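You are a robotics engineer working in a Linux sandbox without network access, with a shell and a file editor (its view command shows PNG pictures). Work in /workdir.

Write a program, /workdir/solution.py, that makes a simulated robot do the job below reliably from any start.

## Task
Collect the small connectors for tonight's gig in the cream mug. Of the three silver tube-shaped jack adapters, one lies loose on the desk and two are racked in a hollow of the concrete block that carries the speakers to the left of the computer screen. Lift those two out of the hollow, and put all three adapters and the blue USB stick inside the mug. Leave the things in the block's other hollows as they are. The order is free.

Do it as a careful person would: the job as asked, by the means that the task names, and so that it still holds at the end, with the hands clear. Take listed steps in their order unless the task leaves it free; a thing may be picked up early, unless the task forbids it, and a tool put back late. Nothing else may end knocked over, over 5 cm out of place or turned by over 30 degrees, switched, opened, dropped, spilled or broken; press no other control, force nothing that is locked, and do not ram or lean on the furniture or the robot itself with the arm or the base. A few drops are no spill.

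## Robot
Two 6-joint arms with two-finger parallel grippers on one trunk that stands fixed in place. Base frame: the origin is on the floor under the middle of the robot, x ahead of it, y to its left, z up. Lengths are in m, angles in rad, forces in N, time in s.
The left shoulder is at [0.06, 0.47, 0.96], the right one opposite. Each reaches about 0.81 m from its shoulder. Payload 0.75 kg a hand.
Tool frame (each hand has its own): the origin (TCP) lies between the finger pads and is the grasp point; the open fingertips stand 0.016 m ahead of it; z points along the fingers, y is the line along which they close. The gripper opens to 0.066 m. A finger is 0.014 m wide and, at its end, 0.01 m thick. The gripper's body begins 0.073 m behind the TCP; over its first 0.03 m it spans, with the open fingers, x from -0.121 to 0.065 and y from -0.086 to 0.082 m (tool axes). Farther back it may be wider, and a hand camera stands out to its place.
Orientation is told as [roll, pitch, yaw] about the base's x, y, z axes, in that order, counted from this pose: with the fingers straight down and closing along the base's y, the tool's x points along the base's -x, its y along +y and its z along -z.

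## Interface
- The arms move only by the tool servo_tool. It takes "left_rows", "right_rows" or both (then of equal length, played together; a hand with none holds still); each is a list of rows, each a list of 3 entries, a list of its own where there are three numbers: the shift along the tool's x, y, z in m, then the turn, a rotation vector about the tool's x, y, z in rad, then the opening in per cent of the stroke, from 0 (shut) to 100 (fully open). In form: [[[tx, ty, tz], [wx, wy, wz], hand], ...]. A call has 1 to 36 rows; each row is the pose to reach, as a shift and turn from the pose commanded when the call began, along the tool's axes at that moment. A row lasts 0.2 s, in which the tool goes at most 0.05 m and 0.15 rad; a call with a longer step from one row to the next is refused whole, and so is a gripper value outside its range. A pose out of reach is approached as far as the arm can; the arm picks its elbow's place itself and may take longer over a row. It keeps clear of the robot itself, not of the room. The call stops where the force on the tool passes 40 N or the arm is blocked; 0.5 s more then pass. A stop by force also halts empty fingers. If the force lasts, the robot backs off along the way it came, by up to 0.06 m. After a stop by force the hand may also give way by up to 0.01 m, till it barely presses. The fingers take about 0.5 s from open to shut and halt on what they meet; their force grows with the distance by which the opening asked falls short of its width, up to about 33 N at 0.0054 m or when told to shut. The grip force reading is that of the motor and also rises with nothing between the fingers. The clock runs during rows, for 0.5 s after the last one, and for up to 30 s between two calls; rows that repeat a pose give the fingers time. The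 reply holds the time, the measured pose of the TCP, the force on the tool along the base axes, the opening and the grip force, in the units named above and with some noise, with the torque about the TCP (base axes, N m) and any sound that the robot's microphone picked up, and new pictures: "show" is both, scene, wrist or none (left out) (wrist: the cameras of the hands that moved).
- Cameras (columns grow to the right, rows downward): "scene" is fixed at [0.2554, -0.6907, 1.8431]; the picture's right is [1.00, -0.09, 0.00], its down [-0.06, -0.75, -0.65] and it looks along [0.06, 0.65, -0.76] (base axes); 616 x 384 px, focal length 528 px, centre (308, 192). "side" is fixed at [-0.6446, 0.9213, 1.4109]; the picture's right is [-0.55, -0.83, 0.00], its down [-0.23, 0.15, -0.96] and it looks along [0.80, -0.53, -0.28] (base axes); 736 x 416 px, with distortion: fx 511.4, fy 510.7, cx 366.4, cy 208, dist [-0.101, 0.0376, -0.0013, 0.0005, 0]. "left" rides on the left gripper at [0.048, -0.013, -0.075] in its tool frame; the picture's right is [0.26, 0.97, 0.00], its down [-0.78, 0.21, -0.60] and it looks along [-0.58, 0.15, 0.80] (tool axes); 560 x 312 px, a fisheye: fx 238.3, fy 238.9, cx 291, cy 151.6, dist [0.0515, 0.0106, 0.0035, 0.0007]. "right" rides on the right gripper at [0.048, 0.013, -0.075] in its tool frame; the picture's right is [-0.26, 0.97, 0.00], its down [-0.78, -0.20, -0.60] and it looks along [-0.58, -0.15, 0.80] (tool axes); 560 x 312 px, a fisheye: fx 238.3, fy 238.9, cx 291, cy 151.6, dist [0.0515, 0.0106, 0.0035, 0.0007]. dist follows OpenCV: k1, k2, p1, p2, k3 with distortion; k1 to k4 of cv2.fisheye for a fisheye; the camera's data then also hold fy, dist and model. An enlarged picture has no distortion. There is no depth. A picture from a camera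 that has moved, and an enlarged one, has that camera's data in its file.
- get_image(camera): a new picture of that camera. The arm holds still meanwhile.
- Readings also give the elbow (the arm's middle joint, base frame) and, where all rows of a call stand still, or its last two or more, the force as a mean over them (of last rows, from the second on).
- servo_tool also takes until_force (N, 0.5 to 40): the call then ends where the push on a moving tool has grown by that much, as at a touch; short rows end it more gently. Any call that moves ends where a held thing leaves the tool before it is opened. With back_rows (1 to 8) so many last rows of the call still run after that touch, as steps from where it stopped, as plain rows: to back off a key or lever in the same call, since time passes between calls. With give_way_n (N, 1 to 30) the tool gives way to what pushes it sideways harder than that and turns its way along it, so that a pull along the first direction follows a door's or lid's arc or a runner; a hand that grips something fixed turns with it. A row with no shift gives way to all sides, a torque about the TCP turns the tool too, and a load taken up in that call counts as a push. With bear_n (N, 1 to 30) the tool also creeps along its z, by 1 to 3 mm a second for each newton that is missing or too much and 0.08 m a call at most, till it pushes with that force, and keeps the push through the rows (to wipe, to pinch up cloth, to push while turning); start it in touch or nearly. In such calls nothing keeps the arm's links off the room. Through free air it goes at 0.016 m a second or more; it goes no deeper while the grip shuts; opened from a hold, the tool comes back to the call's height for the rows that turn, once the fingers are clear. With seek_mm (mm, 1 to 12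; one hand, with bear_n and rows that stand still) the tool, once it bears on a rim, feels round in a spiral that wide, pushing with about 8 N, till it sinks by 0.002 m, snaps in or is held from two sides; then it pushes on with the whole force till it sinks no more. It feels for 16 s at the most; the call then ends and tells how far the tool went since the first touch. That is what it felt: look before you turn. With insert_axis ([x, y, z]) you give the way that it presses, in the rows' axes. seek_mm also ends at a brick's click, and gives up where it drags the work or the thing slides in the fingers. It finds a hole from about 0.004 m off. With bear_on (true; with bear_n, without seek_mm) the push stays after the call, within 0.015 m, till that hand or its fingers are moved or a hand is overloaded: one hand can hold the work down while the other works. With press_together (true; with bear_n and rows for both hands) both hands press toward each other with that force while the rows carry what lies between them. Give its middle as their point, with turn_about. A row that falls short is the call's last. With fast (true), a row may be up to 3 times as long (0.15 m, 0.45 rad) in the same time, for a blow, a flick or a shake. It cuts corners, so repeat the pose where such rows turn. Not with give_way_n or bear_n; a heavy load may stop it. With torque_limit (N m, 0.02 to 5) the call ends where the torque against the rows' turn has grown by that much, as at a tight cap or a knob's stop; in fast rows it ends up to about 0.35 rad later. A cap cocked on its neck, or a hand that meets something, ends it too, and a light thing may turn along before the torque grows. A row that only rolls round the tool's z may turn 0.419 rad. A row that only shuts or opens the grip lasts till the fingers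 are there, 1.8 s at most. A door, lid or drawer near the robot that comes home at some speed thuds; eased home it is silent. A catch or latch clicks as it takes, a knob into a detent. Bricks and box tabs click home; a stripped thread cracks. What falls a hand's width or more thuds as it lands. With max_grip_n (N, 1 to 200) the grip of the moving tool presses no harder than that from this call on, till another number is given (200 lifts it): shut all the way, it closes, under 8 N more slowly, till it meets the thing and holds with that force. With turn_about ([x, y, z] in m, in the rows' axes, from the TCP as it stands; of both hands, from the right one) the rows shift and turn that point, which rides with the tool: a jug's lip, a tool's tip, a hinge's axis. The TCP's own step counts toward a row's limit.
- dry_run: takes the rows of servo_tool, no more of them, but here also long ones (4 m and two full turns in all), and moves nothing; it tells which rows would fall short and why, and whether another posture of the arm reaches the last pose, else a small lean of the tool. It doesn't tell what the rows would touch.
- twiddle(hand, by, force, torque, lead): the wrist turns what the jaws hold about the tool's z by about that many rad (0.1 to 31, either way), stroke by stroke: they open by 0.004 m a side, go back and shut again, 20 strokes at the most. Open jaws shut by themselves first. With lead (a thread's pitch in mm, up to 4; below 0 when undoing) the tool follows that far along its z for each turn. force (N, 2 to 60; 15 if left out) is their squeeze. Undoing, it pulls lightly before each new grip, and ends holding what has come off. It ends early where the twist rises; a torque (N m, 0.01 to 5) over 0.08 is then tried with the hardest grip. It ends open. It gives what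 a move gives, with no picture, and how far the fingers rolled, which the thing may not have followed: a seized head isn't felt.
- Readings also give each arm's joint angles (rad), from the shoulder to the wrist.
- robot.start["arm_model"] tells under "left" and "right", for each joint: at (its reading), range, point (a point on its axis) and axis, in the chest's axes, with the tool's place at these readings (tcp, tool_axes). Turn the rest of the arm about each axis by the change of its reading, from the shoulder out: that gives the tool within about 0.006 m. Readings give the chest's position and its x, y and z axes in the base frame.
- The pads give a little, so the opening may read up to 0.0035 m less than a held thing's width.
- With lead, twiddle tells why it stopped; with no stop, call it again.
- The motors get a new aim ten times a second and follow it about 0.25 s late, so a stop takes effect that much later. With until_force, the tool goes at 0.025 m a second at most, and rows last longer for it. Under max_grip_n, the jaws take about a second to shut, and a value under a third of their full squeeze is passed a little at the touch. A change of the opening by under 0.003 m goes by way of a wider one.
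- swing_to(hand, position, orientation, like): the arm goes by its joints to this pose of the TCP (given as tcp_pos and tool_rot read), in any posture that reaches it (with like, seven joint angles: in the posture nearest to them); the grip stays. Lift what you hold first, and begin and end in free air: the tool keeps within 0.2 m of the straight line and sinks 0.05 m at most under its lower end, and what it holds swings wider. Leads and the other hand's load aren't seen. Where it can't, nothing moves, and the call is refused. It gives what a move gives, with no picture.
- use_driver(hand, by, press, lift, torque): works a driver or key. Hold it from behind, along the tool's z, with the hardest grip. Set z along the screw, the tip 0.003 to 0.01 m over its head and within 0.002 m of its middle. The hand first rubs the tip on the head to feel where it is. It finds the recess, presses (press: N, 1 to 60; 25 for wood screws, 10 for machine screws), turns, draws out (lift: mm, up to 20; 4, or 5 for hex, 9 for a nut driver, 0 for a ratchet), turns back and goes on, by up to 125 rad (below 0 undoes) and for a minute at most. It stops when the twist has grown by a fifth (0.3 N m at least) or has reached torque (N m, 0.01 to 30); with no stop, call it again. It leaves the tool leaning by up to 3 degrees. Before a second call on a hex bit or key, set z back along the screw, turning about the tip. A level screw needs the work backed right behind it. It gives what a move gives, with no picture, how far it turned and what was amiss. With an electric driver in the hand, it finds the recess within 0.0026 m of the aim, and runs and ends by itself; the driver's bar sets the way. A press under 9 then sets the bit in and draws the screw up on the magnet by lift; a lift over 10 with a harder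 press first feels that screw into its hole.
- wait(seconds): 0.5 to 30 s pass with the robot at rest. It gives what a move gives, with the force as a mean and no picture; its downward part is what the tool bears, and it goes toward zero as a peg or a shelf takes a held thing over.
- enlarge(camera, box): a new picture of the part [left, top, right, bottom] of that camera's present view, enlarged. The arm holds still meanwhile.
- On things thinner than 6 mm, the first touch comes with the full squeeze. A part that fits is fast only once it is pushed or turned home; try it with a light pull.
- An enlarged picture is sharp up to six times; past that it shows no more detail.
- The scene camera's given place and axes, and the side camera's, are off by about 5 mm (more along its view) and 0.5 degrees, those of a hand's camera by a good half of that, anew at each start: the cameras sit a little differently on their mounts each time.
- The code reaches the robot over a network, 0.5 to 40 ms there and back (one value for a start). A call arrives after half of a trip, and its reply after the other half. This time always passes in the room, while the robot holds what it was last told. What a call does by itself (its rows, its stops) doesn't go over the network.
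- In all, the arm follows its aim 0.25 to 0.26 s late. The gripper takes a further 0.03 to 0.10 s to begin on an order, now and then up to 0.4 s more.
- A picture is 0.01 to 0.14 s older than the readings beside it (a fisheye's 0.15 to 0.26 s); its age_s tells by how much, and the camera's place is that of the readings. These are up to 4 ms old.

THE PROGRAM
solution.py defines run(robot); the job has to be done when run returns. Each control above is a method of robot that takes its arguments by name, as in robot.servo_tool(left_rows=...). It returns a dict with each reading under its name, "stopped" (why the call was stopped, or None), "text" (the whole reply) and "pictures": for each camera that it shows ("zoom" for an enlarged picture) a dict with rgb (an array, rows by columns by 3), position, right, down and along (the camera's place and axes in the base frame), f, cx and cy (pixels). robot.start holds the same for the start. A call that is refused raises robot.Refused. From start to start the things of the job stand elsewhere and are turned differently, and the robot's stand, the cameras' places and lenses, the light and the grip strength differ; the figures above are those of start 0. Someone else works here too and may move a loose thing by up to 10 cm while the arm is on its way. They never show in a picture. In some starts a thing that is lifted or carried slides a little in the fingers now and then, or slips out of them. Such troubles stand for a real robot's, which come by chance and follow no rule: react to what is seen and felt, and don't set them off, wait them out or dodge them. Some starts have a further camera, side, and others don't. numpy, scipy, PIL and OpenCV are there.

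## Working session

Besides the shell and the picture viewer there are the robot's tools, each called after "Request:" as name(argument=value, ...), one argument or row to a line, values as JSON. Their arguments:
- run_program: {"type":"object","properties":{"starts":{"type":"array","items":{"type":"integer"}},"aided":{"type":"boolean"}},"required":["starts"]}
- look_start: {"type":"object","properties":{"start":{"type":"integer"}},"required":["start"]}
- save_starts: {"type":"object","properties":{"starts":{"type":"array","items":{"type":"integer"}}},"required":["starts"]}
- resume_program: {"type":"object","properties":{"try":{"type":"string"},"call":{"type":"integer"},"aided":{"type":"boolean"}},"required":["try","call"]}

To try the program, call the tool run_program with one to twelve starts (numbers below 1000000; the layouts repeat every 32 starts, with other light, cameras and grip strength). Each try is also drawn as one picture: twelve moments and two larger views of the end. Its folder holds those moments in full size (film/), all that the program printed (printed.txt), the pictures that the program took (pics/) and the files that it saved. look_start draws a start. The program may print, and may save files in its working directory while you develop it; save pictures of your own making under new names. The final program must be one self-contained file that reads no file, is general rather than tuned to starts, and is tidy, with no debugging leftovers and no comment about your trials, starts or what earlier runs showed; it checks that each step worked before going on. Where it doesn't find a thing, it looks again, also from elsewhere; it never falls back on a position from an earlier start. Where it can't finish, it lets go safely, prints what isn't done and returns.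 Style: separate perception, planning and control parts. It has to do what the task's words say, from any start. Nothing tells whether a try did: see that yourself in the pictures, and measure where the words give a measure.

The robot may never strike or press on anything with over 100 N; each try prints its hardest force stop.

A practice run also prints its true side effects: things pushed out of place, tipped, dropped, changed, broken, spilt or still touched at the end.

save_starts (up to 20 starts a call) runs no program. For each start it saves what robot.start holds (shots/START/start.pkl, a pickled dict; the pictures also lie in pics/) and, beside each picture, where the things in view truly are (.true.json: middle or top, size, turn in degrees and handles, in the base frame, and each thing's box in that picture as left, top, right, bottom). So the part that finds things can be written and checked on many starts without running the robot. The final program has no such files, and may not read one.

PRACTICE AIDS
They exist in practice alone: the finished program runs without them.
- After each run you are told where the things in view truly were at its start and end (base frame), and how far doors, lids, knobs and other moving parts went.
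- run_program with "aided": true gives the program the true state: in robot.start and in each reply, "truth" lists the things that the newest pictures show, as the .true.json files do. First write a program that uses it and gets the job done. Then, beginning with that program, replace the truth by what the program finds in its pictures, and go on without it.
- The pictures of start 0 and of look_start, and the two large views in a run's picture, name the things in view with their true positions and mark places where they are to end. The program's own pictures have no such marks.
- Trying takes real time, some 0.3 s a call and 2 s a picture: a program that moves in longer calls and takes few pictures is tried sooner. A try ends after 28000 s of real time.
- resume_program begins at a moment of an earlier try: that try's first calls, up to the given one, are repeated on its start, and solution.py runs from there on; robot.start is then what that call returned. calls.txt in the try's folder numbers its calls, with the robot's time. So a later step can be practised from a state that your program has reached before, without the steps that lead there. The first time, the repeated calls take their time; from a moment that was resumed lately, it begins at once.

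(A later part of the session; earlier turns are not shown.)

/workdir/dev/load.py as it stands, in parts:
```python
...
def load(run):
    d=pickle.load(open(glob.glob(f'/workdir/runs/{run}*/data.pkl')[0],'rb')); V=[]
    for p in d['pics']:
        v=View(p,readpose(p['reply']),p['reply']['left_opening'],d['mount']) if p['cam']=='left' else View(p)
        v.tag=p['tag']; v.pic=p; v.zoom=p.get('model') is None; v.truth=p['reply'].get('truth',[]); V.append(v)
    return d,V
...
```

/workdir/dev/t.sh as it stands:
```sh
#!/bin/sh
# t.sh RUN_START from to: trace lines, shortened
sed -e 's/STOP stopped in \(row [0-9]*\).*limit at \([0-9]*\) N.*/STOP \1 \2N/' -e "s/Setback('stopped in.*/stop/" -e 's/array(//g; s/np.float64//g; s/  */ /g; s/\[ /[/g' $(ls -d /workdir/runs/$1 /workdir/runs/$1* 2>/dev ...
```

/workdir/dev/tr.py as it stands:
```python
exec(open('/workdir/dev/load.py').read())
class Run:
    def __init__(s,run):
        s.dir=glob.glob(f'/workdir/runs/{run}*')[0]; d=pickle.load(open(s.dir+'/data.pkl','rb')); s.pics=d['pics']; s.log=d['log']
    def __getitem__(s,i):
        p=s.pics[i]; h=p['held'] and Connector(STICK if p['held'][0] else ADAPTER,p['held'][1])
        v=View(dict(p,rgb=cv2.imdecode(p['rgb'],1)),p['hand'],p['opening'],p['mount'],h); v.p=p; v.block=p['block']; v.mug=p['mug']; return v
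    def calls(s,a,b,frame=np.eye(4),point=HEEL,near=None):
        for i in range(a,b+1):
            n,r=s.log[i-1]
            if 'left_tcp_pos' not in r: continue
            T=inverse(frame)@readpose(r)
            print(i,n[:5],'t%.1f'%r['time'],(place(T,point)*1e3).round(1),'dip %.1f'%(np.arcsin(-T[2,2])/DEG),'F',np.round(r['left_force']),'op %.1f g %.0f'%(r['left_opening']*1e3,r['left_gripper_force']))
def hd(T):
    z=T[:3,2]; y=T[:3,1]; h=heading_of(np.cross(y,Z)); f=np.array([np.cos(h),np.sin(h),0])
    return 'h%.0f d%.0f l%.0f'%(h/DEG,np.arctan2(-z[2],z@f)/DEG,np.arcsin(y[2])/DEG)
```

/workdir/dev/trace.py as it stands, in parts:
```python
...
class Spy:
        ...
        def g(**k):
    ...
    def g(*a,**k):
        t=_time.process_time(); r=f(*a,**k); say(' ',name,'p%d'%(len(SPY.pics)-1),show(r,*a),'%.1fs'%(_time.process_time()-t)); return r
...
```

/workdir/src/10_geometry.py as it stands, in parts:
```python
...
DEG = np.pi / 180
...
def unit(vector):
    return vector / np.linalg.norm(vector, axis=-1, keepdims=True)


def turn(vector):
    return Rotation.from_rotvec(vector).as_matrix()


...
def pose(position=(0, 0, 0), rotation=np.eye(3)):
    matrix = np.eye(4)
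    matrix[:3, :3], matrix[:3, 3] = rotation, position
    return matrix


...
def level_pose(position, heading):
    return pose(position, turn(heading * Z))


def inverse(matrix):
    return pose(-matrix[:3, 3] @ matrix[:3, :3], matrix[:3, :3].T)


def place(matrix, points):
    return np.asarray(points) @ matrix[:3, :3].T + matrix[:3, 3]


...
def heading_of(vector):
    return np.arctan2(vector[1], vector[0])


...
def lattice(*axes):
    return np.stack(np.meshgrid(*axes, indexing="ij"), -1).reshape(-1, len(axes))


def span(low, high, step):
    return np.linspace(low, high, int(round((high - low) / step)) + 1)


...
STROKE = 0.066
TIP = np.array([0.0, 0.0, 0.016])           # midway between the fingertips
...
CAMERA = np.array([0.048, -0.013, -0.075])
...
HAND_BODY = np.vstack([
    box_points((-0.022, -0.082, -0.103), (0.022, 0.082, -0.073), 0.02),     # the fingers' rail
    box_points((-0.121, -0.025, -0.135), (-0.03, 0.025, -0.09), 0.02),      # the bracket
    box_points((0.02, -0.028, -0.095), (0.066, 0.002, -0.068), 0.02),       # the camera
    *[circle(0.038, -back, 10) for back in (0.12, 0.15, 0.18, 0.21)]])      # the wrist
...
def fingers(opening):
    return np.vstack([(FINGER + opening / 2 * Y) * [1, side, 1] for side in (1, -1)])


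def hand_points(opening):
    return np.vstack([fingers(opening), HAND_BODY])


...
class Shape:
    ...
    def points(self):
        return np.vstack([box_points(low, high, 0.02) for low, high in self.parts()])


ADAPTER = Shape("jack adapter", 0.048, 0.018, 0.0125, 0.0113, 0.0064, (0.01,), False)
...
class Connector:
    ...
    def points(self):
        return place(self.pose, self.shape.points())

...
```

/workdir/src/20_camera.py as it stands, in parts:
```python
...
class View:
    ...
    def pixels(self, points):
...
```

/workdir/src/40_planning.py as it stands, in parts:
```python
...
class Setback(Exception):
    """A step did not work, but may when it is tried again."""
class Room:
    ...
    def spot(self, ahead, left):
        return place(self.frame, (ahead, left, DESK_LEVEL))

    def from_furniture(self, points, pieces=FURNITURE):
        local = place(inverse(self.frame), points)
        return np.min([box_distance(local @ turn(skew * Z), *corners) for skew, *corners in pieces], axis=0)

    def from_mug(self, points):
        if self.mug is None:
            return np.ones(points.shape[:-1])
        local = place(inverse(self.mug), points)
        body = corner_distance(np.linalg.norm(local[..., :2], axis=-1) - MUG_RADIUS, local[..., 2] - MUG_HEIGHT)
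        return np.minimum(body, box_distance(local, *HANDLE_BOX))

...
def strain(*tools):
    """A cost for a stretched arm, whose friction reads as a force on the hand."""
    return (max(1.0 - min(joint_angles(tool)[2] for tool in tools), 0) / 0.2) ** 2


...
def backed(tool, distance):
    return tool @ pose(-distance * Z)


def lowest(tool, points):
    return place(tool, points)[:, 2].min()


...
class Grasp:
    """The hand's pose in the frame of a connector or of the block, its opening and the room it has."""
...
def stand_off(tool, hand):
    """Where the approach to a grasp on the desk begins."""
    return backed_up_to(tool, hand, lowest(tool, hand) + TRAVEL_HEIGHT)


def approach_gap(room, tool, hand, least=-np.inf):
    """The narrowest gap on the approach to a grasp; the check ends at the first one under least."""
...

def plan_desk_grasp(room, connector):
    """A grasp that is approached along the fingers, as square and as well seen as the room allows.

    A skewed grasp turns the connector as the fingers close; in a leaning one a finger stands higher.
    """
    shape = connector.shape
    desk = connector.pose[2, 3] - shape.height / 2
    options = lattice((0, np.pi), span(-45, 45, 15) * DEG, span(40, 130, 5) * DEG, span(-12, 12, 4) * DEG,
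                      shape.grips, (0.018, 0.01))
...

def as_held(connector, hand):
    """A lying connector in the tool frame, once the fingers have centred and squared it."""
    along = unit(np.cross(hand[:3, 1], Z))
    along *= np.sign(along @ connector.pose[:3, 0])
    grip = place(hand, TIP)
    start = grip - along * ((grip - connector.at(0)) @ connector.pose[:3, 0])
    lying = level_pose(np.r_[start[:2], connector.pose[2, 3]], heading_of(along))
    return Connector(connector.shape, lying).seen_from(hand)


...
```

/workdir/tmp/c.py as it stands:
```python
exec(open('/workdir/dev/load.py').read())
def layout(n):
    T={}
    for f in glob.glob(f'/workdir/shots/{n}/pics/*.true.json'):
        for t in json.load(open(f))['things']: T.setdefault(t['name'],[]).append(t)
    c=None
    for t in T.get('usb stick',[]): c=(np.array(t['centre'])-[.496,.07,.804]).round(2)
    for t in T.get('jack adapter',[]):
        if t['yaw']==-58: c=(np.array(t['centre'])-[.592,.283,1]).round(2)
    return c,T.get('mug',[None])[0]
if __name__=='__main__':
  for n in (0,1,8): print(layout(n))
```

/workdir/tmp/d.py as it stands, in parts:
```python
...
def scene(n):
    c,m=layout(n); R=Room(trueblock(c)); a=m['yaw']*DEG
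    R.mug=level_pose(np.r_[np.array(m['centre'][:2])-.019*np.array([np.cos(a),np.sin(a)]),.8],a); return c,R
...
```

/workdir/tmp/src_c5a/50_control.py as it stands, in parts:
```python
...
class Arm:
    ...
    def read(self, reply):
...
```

View /workdir/runs/033_start1/film.png

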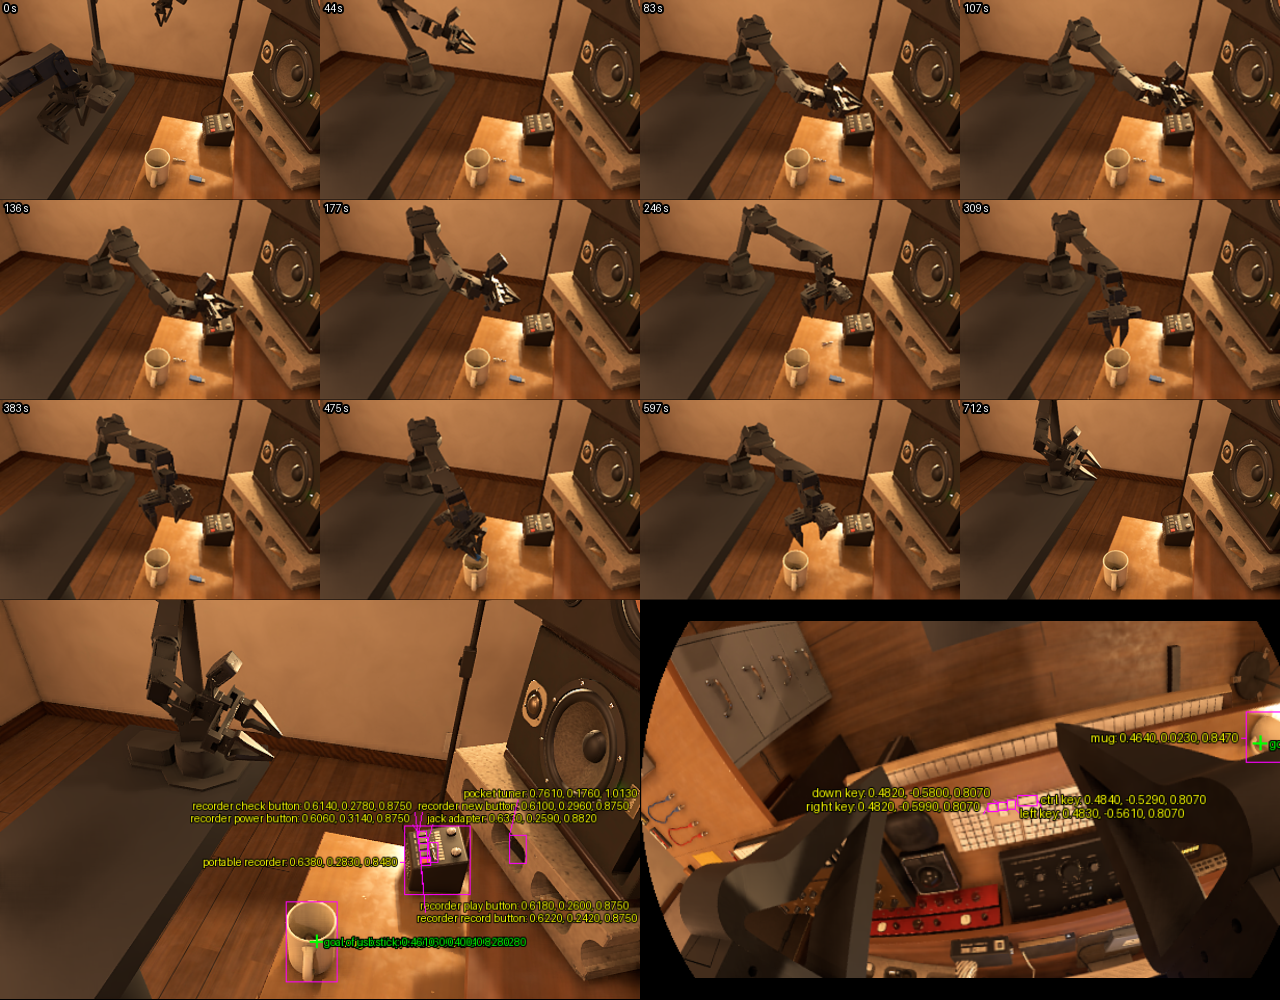

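```bash
cd /workdir; cat dev/load.py; cat > tmp/a.py <<'E'
exec(open('/workdir/dev/tr.py').read())
R=Run('033_start1')
B=R.pics[16]['block']
R.calls(49,56,B)
ims=[]
for i in (41,51,52,17):
    v=R[i]; c=v.pixels(np.array([[.638,.283,.88]]))[0].astype(int); print(i,c,v.camera[:3,3].round(3))
    im=cv2.copyMakeBorder(v.rgb.astype(np.uint8),100,100,100,100,cv2.BORDER_CONSTANT)[c[1]+100-75:c[1]+175,c[0]+25:c[0]+175]
    if im.shape[:2]==(150,150): ims.append(cv2.resize(im,None,fx=3,fy=3,interpolation=cv2.INTER_CUBIC))
cv2.imwrite('tmp/z.png',np.hstack(ims[:3])[...,::-1])
E
python3 tmp/a.py; grep -l . shots/1/*.true.json | head -3; python3 -c "
import json,glob
for f in glob.glob('shots/0/*.true.json')+glob.glob('shots/0/pics/*.true.json'):
    d=json.load(open(f)); 
    for t in (d if isinstance(d,list) else d.get('things',[])):
        if 'record' in t['name']: print({k:v for k,v in t.items() if k!='box'})
" | sort -u | cut -c1-260
```

```text
import glob,pickle,sys,time,json
sys.path.insert(0,'/workdir/dev'); from sheet import sheet
for _f in sorted(glob.glob('/workdir/src/*.py')): exec(compile(open(_f).read(),_f,'exec'))
np.set_printoptions(precision=4,suppress=True,linewidth=170)
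def oldview(p,mount=np.eye(4)): return View(p,pose(p['tcp'],p['R']),p['open'],mount)
def readpose(r,side='left'): return pose(r[side+'_tcp_pos'],Rotation.from_euler('xyz',r[side+'_tool_rot']).as_matrix()@FINGERS_DOWN)
def six(T): return np.r_[T[:3,3]*1e3,turn_vector(T[:3,:3])/DEG].round(1)
def draw(v,curves,k=2,col=(0,255,0),im=None,gamma=1,r=1):
    if im is None: im=cv2.resize((255*(v.rgb/255)**gamma).astype(np.uint8),None,fx=k,fy=k,interpolation=cv2.INTER_CUBIC)
    for u in np.vstack(curves):
        if np.all(abs(u)<1e4): cv2.circle(im,tuple(np.round((u+.5)*k-.5).astype(int).tolist()),r,col,-1)
    return im
def load(run):
    d=pickle.load(open(glob.glob(f'/workdir/runs/{run}*/data.pkl')[0],'rb')); V=[]
    for p in d['pics']:
        v=View(p,readpose(p['reply']),p['reply']['left_opening'],d['mount']) if p['cam']=='left' else View(p)
        v.tag=p['tag']; v.pic=p; v.zoom=p.get('model') is None; v.truth=p['reply'].get('truth',[]); V.append(v)
    return d,V
def img(v): return v.rgb.astype(np.uint8)
def trueblock(c): return level_pose(np.array([.743,.219,.994])+c+turn(28*DEG*Z)@[-.13,.1069,0],28*DEG)
def truefaces(truth,B0):
    o=[]
    for t in truth:
        if t['name']=='jack adapter' and t['centre'][2]>.95:
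            a=np.radians(t['yaw']+90); o.append(np.r_[place(inverse(B0),np.array(t['centre'])-.024*np.array([np.cos(a),np.sin(a),0]))[:2]*1e3,t['yaw']+62].round(1))
    return o
50 servo t104.2 [13.3 19.   2.8] dip 18.3 F [-6.  3.  3.] op 20.6 g 0
51 servo t105.5 [13.4 19.   2.6] dip 18.3 F [-10.   6.   1.] op 11.8 g 24
52 servo t107.0 [ 9.3 19.5  4.5] dip 18.3 F [ 6. -4. -1.] op 11.8 g 24
53 servo t109.9 [-49.3  18.6   9.1] dip 18.2 F [-4.  4. -1.] op 0.0 g 17
54 swing t110.7 [-49.3  18.4   9.2] dip 18.2 F [-5.  5. -3.] op 0.0 g 18
55 servo t112.6 [-100.4  -26.    29. ] dip 20.2 F [ 1. -0. -1.] op 0.0 g 18
56 servo t115.2 [-129.9   -0.7   49.7] dip 25.2 F [-1.  2. -2.] op 0.0 g 16
41 [388 200] [0.445 0.231 1.032]
51 [387 198] [0.445 0.231 1.034]
52 [412 148] [0.447 0.108 1.048]
17 [379 -37] [0.486 0.123 1.042]grep: shots/1/*.true.json: No such file or directory
```

View /workdir/tmp/z.png

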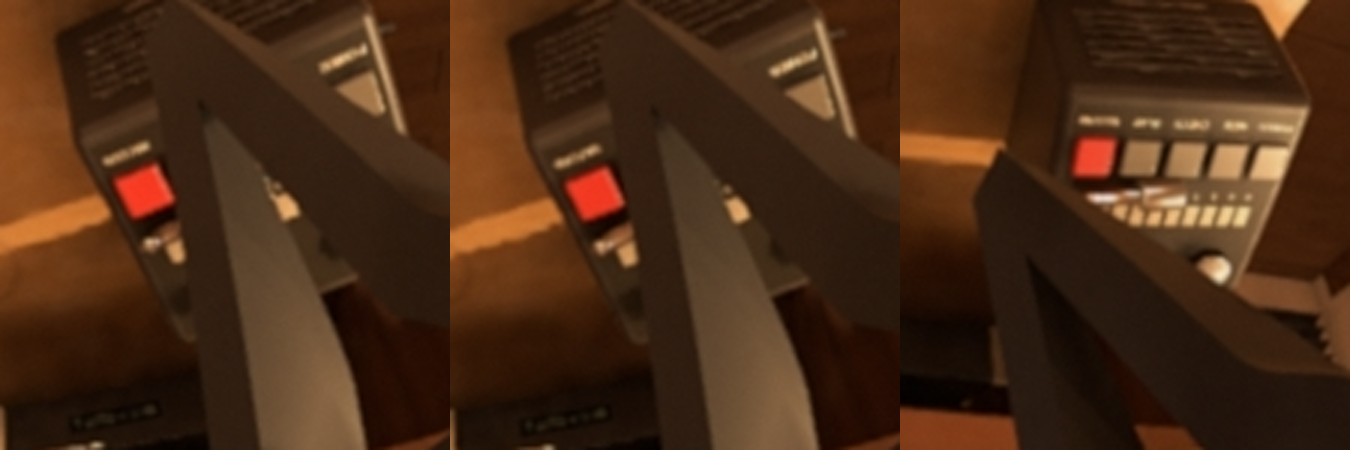

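```bash
cd /workdir; dev/t.sh 033_start16 100 215 140 | grep -v "find_mug\|steer" | head -64; ls runs | grep -E "start6[4568]"; for r in runs/*_start64; do grep -n -B6 -A3 "left the tool" $r/trace.txt | cut -c1-220; done
```

```text
111 find_barrel_faces p36 0.20[135.9 -1.1 7. ] 0.20[121.5 -15.2 5.9] 0.19[136.2 7.4 7. ] j[482 388 812] y129 t96 m[477 374 847] y-111 t0 j[4
111 fetch_loose jack adapter
111 search jack adapter
115 find_connectors p37 0.88[518.4 479.9 805. ] h0 3.4s
116 find_connectors p38 0.64[516.4 478.9 805. ] h0 1.8s
116 plan_desk_grasp p38 h-15 d40 l-4 tip [8.2 0.6 1.6] op 34 gap 16 2.0s
119 find_again p39 0.49[557.3 463.1 805. ] h-2 1.0s
119 plan_desk_grasp p39 h-165 d85 l-4 tip [9.7 0.1 -3.2] op 34 gap 13 0.9s
122 find_again p40 0.59[516.4 477.5 805. ] h2 0.8s
122 plan_desk_grasp p40 h-15 d40 l-4 tip [8.2 0.6 1.6] op 34 gap 13 2.7s
125 find_again p41 0.36[555.2 463.1 805. ] h-4 0.8s
125 EXC in fetch_loose Setback('the hand has no room at the jack adapter')
125 fetch_loose jack adapter
125 search jack adapter
129 find_connectors p42 0.88[516.9 479.9 805. ] h0 0.17[690.9 497.9 805. ] h-90 3.9s
130 find_connectors p43 0.64[516.9 478.9 805. ] h0 1.6s
130 plan_desk_grasp p43 h-15 d40 l-4 tip [8.2 0.6 1.6] op 34 gap 16 2.3s
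133 find_again p44 0.39[540.3 461. 805. ] h-18 0.8s
136 find_again p45 0.44[557.1 463.1 805. ] h-7 0.7s
139 find_again p46 0.39[553.6 474.3 805. ] h-4 0.7s
147 touch_down p46 805.5 F [-17. 1. 14.]
148 find_again p47 0.44[522.1 476.8 811.1] h-24 0.7s
154 touch_down p47 805.7 F [-15. -0. 12.]
155 find_again p48 0.37[539.3 465. 811.3] h-38 0.6s
160 touch_down p48 805.8 F [-15. -1. 10.]
161 find_again p49 0.37[531.5 467.9 811.5] h-47 0.8s
162 EXC in fetch_loose Setback('the fingers did not get round the jack adapter')
163 fetch_loose jack adapter
163 search jack adapter
166 find_connectors p50 0.86[522.9 479.9 805. ] h0 4.0s
167 find_connectors p51 0.64[520.9 480.9 805. ] h0 1.7s
167 plan_desk_grasp p51 h-15 d40 l0 tip [10.3 -0.1 -0.3] op 34 gap 14 2.4s
170 find_again p52 0.33[541.5 465.8 805. ] h-3 0.9s
170 plan_desk_grasp p52 h-150 d80 l0 tip [9.3 -0.4 -4.4] op 39 gap 18 3.0s
173 find_again p53 0.41[530. 475.3 805. ] h12 0.9s
176 find_again p54 0.59[524.4 476.7 805. ] h9 0.7s
178 find_again p55 0.57[525.1 477.4 805. ] h7 0.6s
187 touch_down p55 800.9 F [9. 3. 16.]
188 find_again p56 0.65[526.8 480.1 806.6] h6 0.7s
190 grip p56 op 11.5 held [-8.6 0. 13.4 -179.2 0. 15.8] j[482 388 812] y129 t96 m[477 374 847] y-111 t0 j[492 393 816] y40 t83 j[531 492 808
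190 deliver
191 plan_release p56 h-160 d80 l0 mid [1.1 0.4 74.1] 1.4s
195 sight_rim p58 mug [482.1 394. 804.5] held mid [-1.4 -1. 113.6] j[482 388 812] y129 t96 m[477 374 847] y-111 t0 j[492 393 816] y40 t83 j[
202 fetch_loose jack adapter
202 search jack adapter
205 find_connectors p59 0.19[489.9 391.4 805. ] h-70 0.16[528.9 418.4 805. ] h-40 4.1s
205 fetch_loose USB stick
205 search USB stick
208 find_connectors p60 0.68[587.4 419.9 803.8] h0 4.2s
209 find_connectors p61 0.76[586.4 417.9 803.8] h0 2.1s
209 plan_desk_grasp p61 h-165 d85 l4 tip [11.9 -0.2 -1.8] op 40 gap 16 3.3s
212 find_again p62 0.82[590.3 416.8 803.8] h1 1.0s
215 find_again p63 0.88[593. 418.9 803.8] h1 0.9s
020_start64
021_start65
021_start66
021_start68
022_start65
023_start65
024_start68
31-89   plan_barrel_grasp p31 h4 d24 l0 heel [12.6 19.5  3. ] op 21 gap 1.5 0.5s
32-89 take_barrel
33-94   steer p33 heel [-11.9  19.9   3.3] miss [0.1 0.4 0.3] F [-2.  3. -3.]
34-97   steer p34 heel [12.8 19.1  3.4] miss [ 0.2 -0.4  0.4] F [ 2. -2. -1.]
35-98   grip p34 op 11.7 held [  11.2    0.     6.7    0.  -114.6    0. ] j[ 593  283 1000] y-58 t90 m[379 -68 847] y-79 t0 j[ 614  250 1000] y-60 t90 j[424 130 806] y-90 t90 u[496  70 804] y-90 t90
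36-98 deliver
37:100 STOP stopped in row 2 (left hand): the held thing left the tool; the commanded pose is now the measured one 
38:101 EXC in deliver Setback('stopped in row 2 (left hand): the held thing left the tool; the commanded pose is now the measured one')
39-105 deliver
40-105 fetch_racked
41-105 look_into_hollow
```

```bash
cd /workdir; cat > tmp/a.py <<'E'
exec(open('/workdir/dev/tr.py').read())
R=Run('033_start16')
ims=[]
for i in (39,40,44,45,46,47,48,53,56):
    v=R[i]; t=[t for t in v.p['truth'] if t['name']=='jack adapter' and t['centre'][2]<.81 and t['centre'][0]>.51]
    print(i,hd(v.hand),t[0]['centre'] if t else None,t[0]['yaw'] if t else None)
    c=v.pixels(np.array([[.53,.475,.806]]))[0].astype(int)
    im=cv2.copyMakeBorder(v.rgb.astype(np.uint8),200,200,200,200,cv2.BORDER_CONSTANT)[c[1]+200-60:c[1]+260,c[0]+200-70:c[0]+270]
    ims.append(cv2.resize(im,None,fx=2.5,fy=2.5,interpolation=cv2.INTER_CUBIC))
cv2.imwrite('tmp/z.png',np.vstack([np.hstack(ims[k:k+3]) for k in (0,3,6)])[...,::-1])
E
python3 tmp/a.py; sed -n 38,50p runs/020_start64/trace.txt | cut -c1-250
```

```text
39 h-15 d40 l-4 [0.524, 0.48, 0.806] -90.0
40 h-166 d85 l-4 [0.524, 0.48, 0.806] -90.0
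44 h-15 d40 l-4 [0.524, 0.48, 0.806] -90.0
45 h-33 d40 l-4 [0.524, 0.48, 0.806] -90.0
46 h-22 d40 l-4 [0.524, 0.48, 0.806] -90.0
47 h-19 d39 l-4 [0.524, 0.48, 0.806] -90.0
48 h-39 d40 l-4 [0.524, 0.48, 0.806] -90.0
53 h-153 d80 l0 [0.529, 0.481, 0.806] -88.0
56 h-143 d80 l0 [0.529, 0.481, 0.806] -88.0
101 EXC in deliver Setback('stopped in row 2 (left hand): the held thing left the tool; the commanded pose is now the measured one')
105 deliver
105 fetch_racked
105 look_into_hollow
117   find_barrel_faces p41 0.70[  6.3 -19.6   6.5] 0.62[-2.5 10.   6.5] 0.27[18.8 13.1  6.3] j[ 591  274 1000] y-54 t90 m[379 -68 847] y-79 t0 j[ 614  250 1000] y-60 t90 j[424 130 806] y-90 t90 u[496  70 804] y-90 t90 2.0s
117   plan_barrel_grasp p41 h-6 d24 l0 heel [ 15.3 -19.6   3. ] op 21 gap 1.6 0.6s
117   plan_barrel_grasp p41 h0 d21 l0 heel [ 6.5 10.   1.5] op 21 gap 1.5 0.8s
117 take_barrel
127   steer p43 heel [-14.8  10.1   2.8] miss [-0.3  0.2  1.3] F [-1.  2. -3.]
133   steer p45 heel [ 6.2 10.4  2.3] miss [-0.3  0.5  0.8] F [-4.  6. -3.]
134   grip p45 op 11.6 held [   9.6    0.     7.     0.1 -110.9    0.2] j[ 593  272 1000] y-63 t91 m[379 -68 847] y-79 t0 j[ 614  250 1000] y-60 t90 j[424 130 806] y-90 t90 u[496  70 804] y-90 t90
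134 deliver
138   plan_release p45 h92 d110 l0 mid [  0.4 -13.   59. ] 0.7s
```

View /workdir/tmp/z.png

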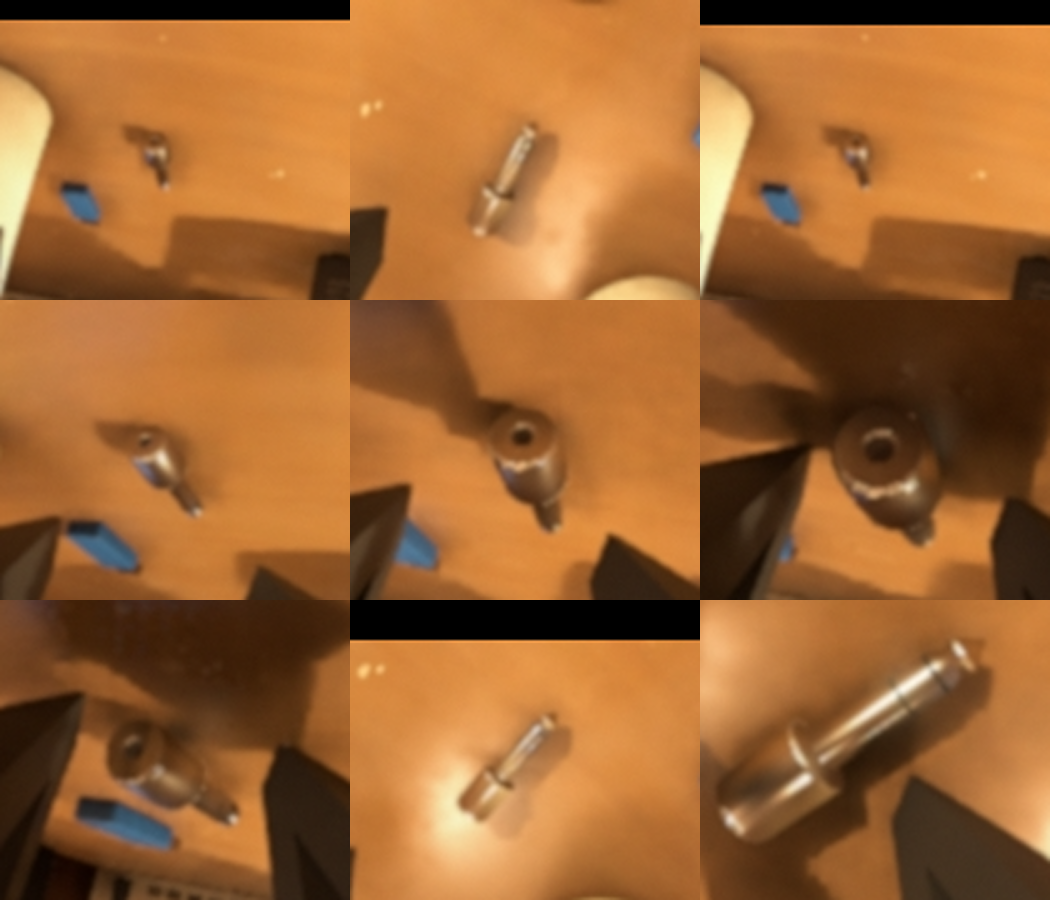

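```bash
cd /workdir; cat tmp/d.py; cat tmp/ed.py
```

```text
exec(open('/workdir/tmp/c.py').read().split("if __name__")[0])
def hd(T):
    z=T[:3,2]; x=T[:3,0]; y=T[:3,1]; h=heading_of(np.cross(y,Z)); f=np.array([np.cos(h),np.sin(h),0])
    return 'h%4.0f d%3.0f l%3.0f'%(h/DEG,np.arctan2(-z[2],z@f)/DEG,np.arcsin(y[2])/DEG)
def scene(n):
    c,m=layout(n); R=Room(trueblock(c)); a=m['yaw']*DEG
    R.mug=level_pose(np.r_[np.array(m['centre'][:2])-.019*np.array([np.cos(a),np.sin(a)]),.8],a); return c,R
if __name__=='__main__':
  for n in map(int,sys.argv[1:]):
    c,R=scene(n); out=[]; t=time.time()
    for sh,p in ((ADAPTER,[.424-.024,.13,.8057]),(STICK,[.496-.026,.07,.8045])):
        k=Connector(sh,pose(c+p))
        try:
            g=plan_desk_grasp(R,k); T=k.pose@g.tool; hand=hand_points(g.opening); S=backed_up_to(T,hand,.925)
            gap=min(R.near_clearance(cloud_at(s,hand)) for s in straight_line(S,T,.02,first=True))
            held=as_held(k,T); hand=np.vstack([hand_points(sh.width+RELEASE_PLAY),held.points()]); e=plan_release(R,hand,held,joint_angles(S)); w=release_way(R.mug,e,hand)
            r=plan_route(R,joint_angles(S),joint_angles(w[0]),hand); tips=np.array([place(tool_pose(j),TIP) for j in r])
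            out.append('%s o%2.0f gap%3.0f > %s z%2.0f n%2d x%3.0f|'%(hd(T),g.opening*1e3,gap*1e3,hd(e),place(e,held.middle())[2]*1e3,len(r),(tips[:,0].min()-.295-c[0])*1e3))
        except Setback as s: out.append(str(s))
    try:
        f=np.array([.003,.019,.006]); g=plan_barrel_grasp(R,f,.006); held=as_held(Connector(ADAPTER,pose(f)),g.tool)
        e=plan_release(R,np.vstack([hand_points(.0175),held.points()]),held,joint_angles(R.block@hand_at([-.1,0,.02],.3)))
        out.append('%s > %s z%2.0f'%(hd(g.tool),hd(e),place(e,held.middle())[2]*1e3))
        out.append(hd(plan_hook_grasp(R,[-.006,0,.006]).tool))
    except Setback as s: out.append(str(s))
    v=plan_view(R,R.spot(-.15,-.19))
    print(n,*out,'v',hd(v) if v is not None else None,'%.0fs'%(time.time()-t))
def sub(f,a,b):
    s=open(f).read(); assert s.count(a)==1,(f,a,s.count(a)); open(f,'w').write(s.replace(a,b))
J='src/60_job.py'; P='src/40_planning.py'; C='src/50_control.py'; D='src/30_desk.py'; G='src/10_geometry.py'; B='src/25_block.py'; V='src/20_camera.py'; T='dev/trace.py'
```

```bash
cd /workdir; cat > tmp/e.py <<'E'
exec(open('/workdir/tmp/d.py').read().split("\nif __name__=='__main__':\n  for")[0])
import multiprocessing
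for n in range(32):
    c,R=scene(n); L=place(inverse(R.frame),R.mug[:3,3]); print(n,(c[:2]*100).round().astype(int),(L[:2]*1e3).round().astype(int),int(heading_of(R.mug[:3,0])/DEG),end=' | ' if n%3<2 else '\n')
E
python3 tmp/e.py; python3 tmp/d.py 0 3 5 8 14 20 | cut -c1-230
```

```text
0 [0 0] [-203 -302] -79 | 1 [10  0] [-216 -200] -85 | 2 [5 5] [-219 -237] 24
3 [5 0] [-183 -320] 33 | 4 [5 0] [-182 -232] 91 | 5 [0 5] [-164 -348] -154
6 [10  0] [-177 -296] 132 | 7 [5 0] [-239 -330] 56 | 8 [ 0 -5] [-236 -165] 88
9 [10  5] [-178 -251] -140 | 10 [5 0] [-209 -226] -62 | 11 [0 0] [-210 -265] 15
12 [10  0] [-238 -294] -31 | 13 [5 0] [-153 -273] 177 | 14 [5 0] [-207 -282] -131
15 [5 0] [-240 -227] -74 | 16 [10 35] [-194 -211] -111 | 17 [5 0] [-232 -200] 3
18 [5 5] [-209 -302] 95 | 19 [5 0] [-248 -255] -4 | 20 [15 10] [-165 -293] 113
21 [0 0] [-156 -334] 169 | 22 [10  5] [-189 -280] 159 | 23 [5 0] [-170 -290] 128
24 [ 0 -5] [-221 -311] -18 | 25 [10  0] [-194 -330] 102 | 26 [0 0] [-181 -246] -156
27 [5 5] [-175 -306] 106 | 28 [5 0] [-188 -318] 29 | 29 [5 0] [-226 -252] 29
30 [0 0] [-204 -258] 172 | 31 [ 5 10] [-226 -339] -66 | 0 h 180 d110 l  0 o30 gap 58 > h -89 d 60 l  0 z71 n17 x 71| h 180 d110 l  0 o36 gap 30 > h 136 d110 l  0 z78 n 9 x 69| h   0 d 18 l  0 > h -14 d 60 l  0 z70 h   0 d-19 l  0 v h -48 d 90 l  0 4s
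3 h 180 d110 l  0 o30 gap 72 > h -69 d 50 l  0 z75 n17 x 71| h 180 d125 l  4 o36 gap 15 > h -69 d 50 l  0 z78 n16 x 90| h   0 d 18 l  0 > h -24 d 50 l  0 z76 h   0 d-19 l  0 v h -44 d 80 l  0 3s
5 h 180 d110 l  0 o30 gap 72 > h -71 d 60 l  0 z71 n20 x 71| h 180 d110 l  0 o36 gap 47 > h -71 d 60 l  0 z78 n15 x114| h   0 d 18 l  0 > h -26 d 60 l  0 z70 h   0 d-19 l  0 v h -44 d 90 l  0 3s
8 h-165 d 85 l  4 o34 gap 15 > h-147 d 80 l  0 z71 n 8 x 44| h  15 d 60 l -4 o40 gap 13 > h  33 d 90 l  0 z71 n 9 x 47| h   0 d 18 l  0 > h  18 d 80 l  0 z58 h   0 d-19 l  0 v h -51 d 80 l  0 13s
14 h 180 d110 l  0 o30 gap 39 > h -69 d 60 l  0 z71 n15 x 71| h 180 d115 l  0 o36 gap 15 > h 141 d110 l  0 z77 n 9 x 64| h   0 d 18 l  0 > h -24 d 60 l  0 z70 h   0 d-19 l  0 v h -44 d 80 l  0 4s
20 h 180 d120 l  0 o30 gap 15 > h -54 d 50 l  0 z73 n18 x 44| h 165 d115 l  4 o40 gap 11 > h -69 d 50 l  0 z80 n13 x109| h   0 d 18 l  0 > h  -9 d 50 l  0 z76 h   0 d-19 l  0 v h -31 d 80 l  0 6s
```

```bash
cd /workdir; cat runs/0[2-3]*/trace.txt | grep -o "plan_desk_grasp p[0-9]* h[-0-9]* d[0-9]* l[-0-9]*" | awk '{print $3,$4,$5}' | sort | uniq -c | tr '\n' ';'
cat > tmp/a.py <<'E'
exec(open('tmp/ed.py').read())
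s=open(P).read()
a=s.index('def plan_desk_grasp'); b=s.index('def as_held')
s=s[:a]+'''def grasp_options(shape):
    """Ways to take a lying connector: cost, hand's axes, place along it and opening, best first.

    A skewed grasp turns the connector as the fingers close; in a leaning one a finger stands
    higher; one by the ends is only good for moving it to a place with more room.
    """
    across = lattice(span(-45, 45, 15) * DEG, shape.grips, (0.018, 0.01))
    skew, grip, play = across.T
    holds = np.column_stack([1.5 * np.abs(skew) + 3 * skew ** 2 + 30 * np.abs(grip - grip[0]) + 40 * (play[0] - play),
                             skew, grip, np.round(shape.width / np.cos(skew) + 0.012 * np.abs(np.tan(skew)) + play, 3)])
    holds = np.vstack([holds, (3.5, np.pi / 2, shape.length / 2, STROKE)])
    hold, back, dip, lean = lattice(range(len(holds)), (0, np.pi), span(LEAST_DIP, 130, 5) * DEG, span(-LEAN, LEAN, 4) * DEG).T
    costs, skew, grip, opening = holds[hold.astype(int)].T
    axes = turn(np.outer(skew, Z)) @ turn(np.outer(lean, X)) @ turn(np.outer(back, Z)) @ turn(np.outer(np.pi / 2 + dip, Y))
    width = np.where(opening < STROKE, shape.width, shape.length)
    costs = (costs + 0.7 * np.arccos(-(axes @ unit(TIP - CAMERA))[:, 2]) ** 2 + 0.3 * np.arccos(-axes[:, 2, 2])
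             + ((width + 0.01) * lean / 0.004) ** 2)
    return [(costs[i], axes[i], grip[i], opening[i]) for i in np.argsort(costs)]

LEAST_DIP, LEAN = 60, 12

def plan_desk_grasp(room, connector):
    """A grasp that is approached along the fingers, as square and as well seen as the room allows."""
    desk = connector.pose[2, 3] - connector.shape.height / 2
    best, best_cost = None, np.inf
    for cost, axes, grip, opening in grasp_options(connector.shape):
        if cost >= best_cost:
            break
        hand = hand_points(opening)
        tool = connector.pose @ pose(grip * X, axes) @ pose(-TIP)
        tool = backed(tool, (desk - lowest(tool, fingers(opening))) / -tool[2, 2])
        ends = tool, stand_off(tool, hand)
        if lowest(tool, HAND_BODY) < desk + 0.008 or not all(map(within_reach, ends)):
            continue
        cost += strain(*ends)
        if cost < best_cost:
            least = max(0.016 - 0.007 * np.sqrt(best_cost - cost), 0)
            gap = approach_gap(room, tool, hand, least)
            if gap > least:
                best = Grasp(inverse(connector.pose) @ tool, opening, gap)
                best_cost = cost + (max(0.016 - gap, 0) / 0.007) ** 2
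    if best is None:
        raise Setback(f"the hand has no room at the {connector.shape.name}")
    return best


'''+s[b:]
open(P,'w').write(s)
E
cp -r src tmp/src_c7a; python3 tmp/a.py
cat > tmp/cov.py <<'E'
exec(open('/workdir/tmp/d.py').read().split("\nif __name__=='__main__':\n  for")[0])
import multiprocessing as mp
n=int(sys.argv[1]); LEAST_DIP=int(sys.argv[2]); LEAN=int(sys.argv[3]); c,R=scene(n)
grasp_options=functools.cache(grasp_options)
def one(a):
    x,y,h=a; k=Connector(ADAPTER,level_pose(R.spot(x,y)+.0057*Z,h)@pose(-.024*X))
    if min(R.from_mug(k.points()).min(),R.from_furniture(k.points()).min())<0: return '-'
    try: g=plan_desk_grasp(R,k)
    except Setback: return 'X'
    sk=abs(np.arcsin(np.clip(g.tool[0,1],-1,1)))/DEG
    return 'L' if g.opening>=STROKE else 'low'[0] if (g.tool[:3,:3]@unit(TIP-CAMERA))[2]>-.52 else str(int(round(sk/15)))
xs=[0,-.03,-.06,-.1,-.14,-.2]; ys=[-.03,-.06,-.1,-.14,-.18,-.22,-.26,-.3]; hs=np.array([0,60,120,210])*DEG
jobs=[(x,y,h) for x in xs for y in ys for h in hs]
with mp.Pool(2) as p: r=np.array(p.map(one,jobs,4)).reshape(len(xs),len(ys),-1)
print('layout',n,(place(inverse(R.frame),R.mug[:3,3])[:2]*1e3).round(),'X',(r=='X').sum())
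print('     ',*['%4d'%(y*1e3) for y in ys])
for x,row in zip(xs,r): print('%5d'%(x*1e3),*[''.join(q) for q in row])
E
time python3 tmp/cov.py 14 60 12
```

```text
      1 h-0 d95 l-12;      1 h-0 d95 l-6;      3 h-15 d40 l-4;      1 h-15 d40 l0;      1 h-150 d80 l0;      1 h-165 d75 l6;      1 h-165 d85 l-4;      1 h-165 d85 l4;      2 h-165 d90 l6;      1 h165 d105 l12;      1 h165 d106 l18;      1 h165 d110 l0;      1 h165 d110 l12;      1 h165 d115 l0;      1 h165 d115 l12;      1 h165 d115 l4;      2 h165 d115 l8;      1 h165 d120 l4;      2 h180 d110 l0;      1 h180 d115 l0;      5 h180 d85 l12;      7 h180 d90 l6;      1 h180 d95 l6;      1 h30 d65 l-6;layout 14 [-207. -282.] X 39
       -30  -60 -100 -140 -180 -220 -260 -300
    0 X--X X1XX 12LX 0321 1L22 1LXX XXXX XXXX
  -30 ---- X1XX 12L1 0321 0L12 1L23 2LX3 XXXX
  -60 ---- 30XX 01L0 0111 0L12 1303 131L XXXX
 -100 -1L- 0021 0000 0000 0101 0202 L213 XXXX
 -140 0020 0020 0000 0000 1001 L110 X013 XXXX
 -200 0000 0000 0000 0000 1000 L-31 ---- ----
real	2m20.432s
user	4m18.541s
sys	0m0.427s
```

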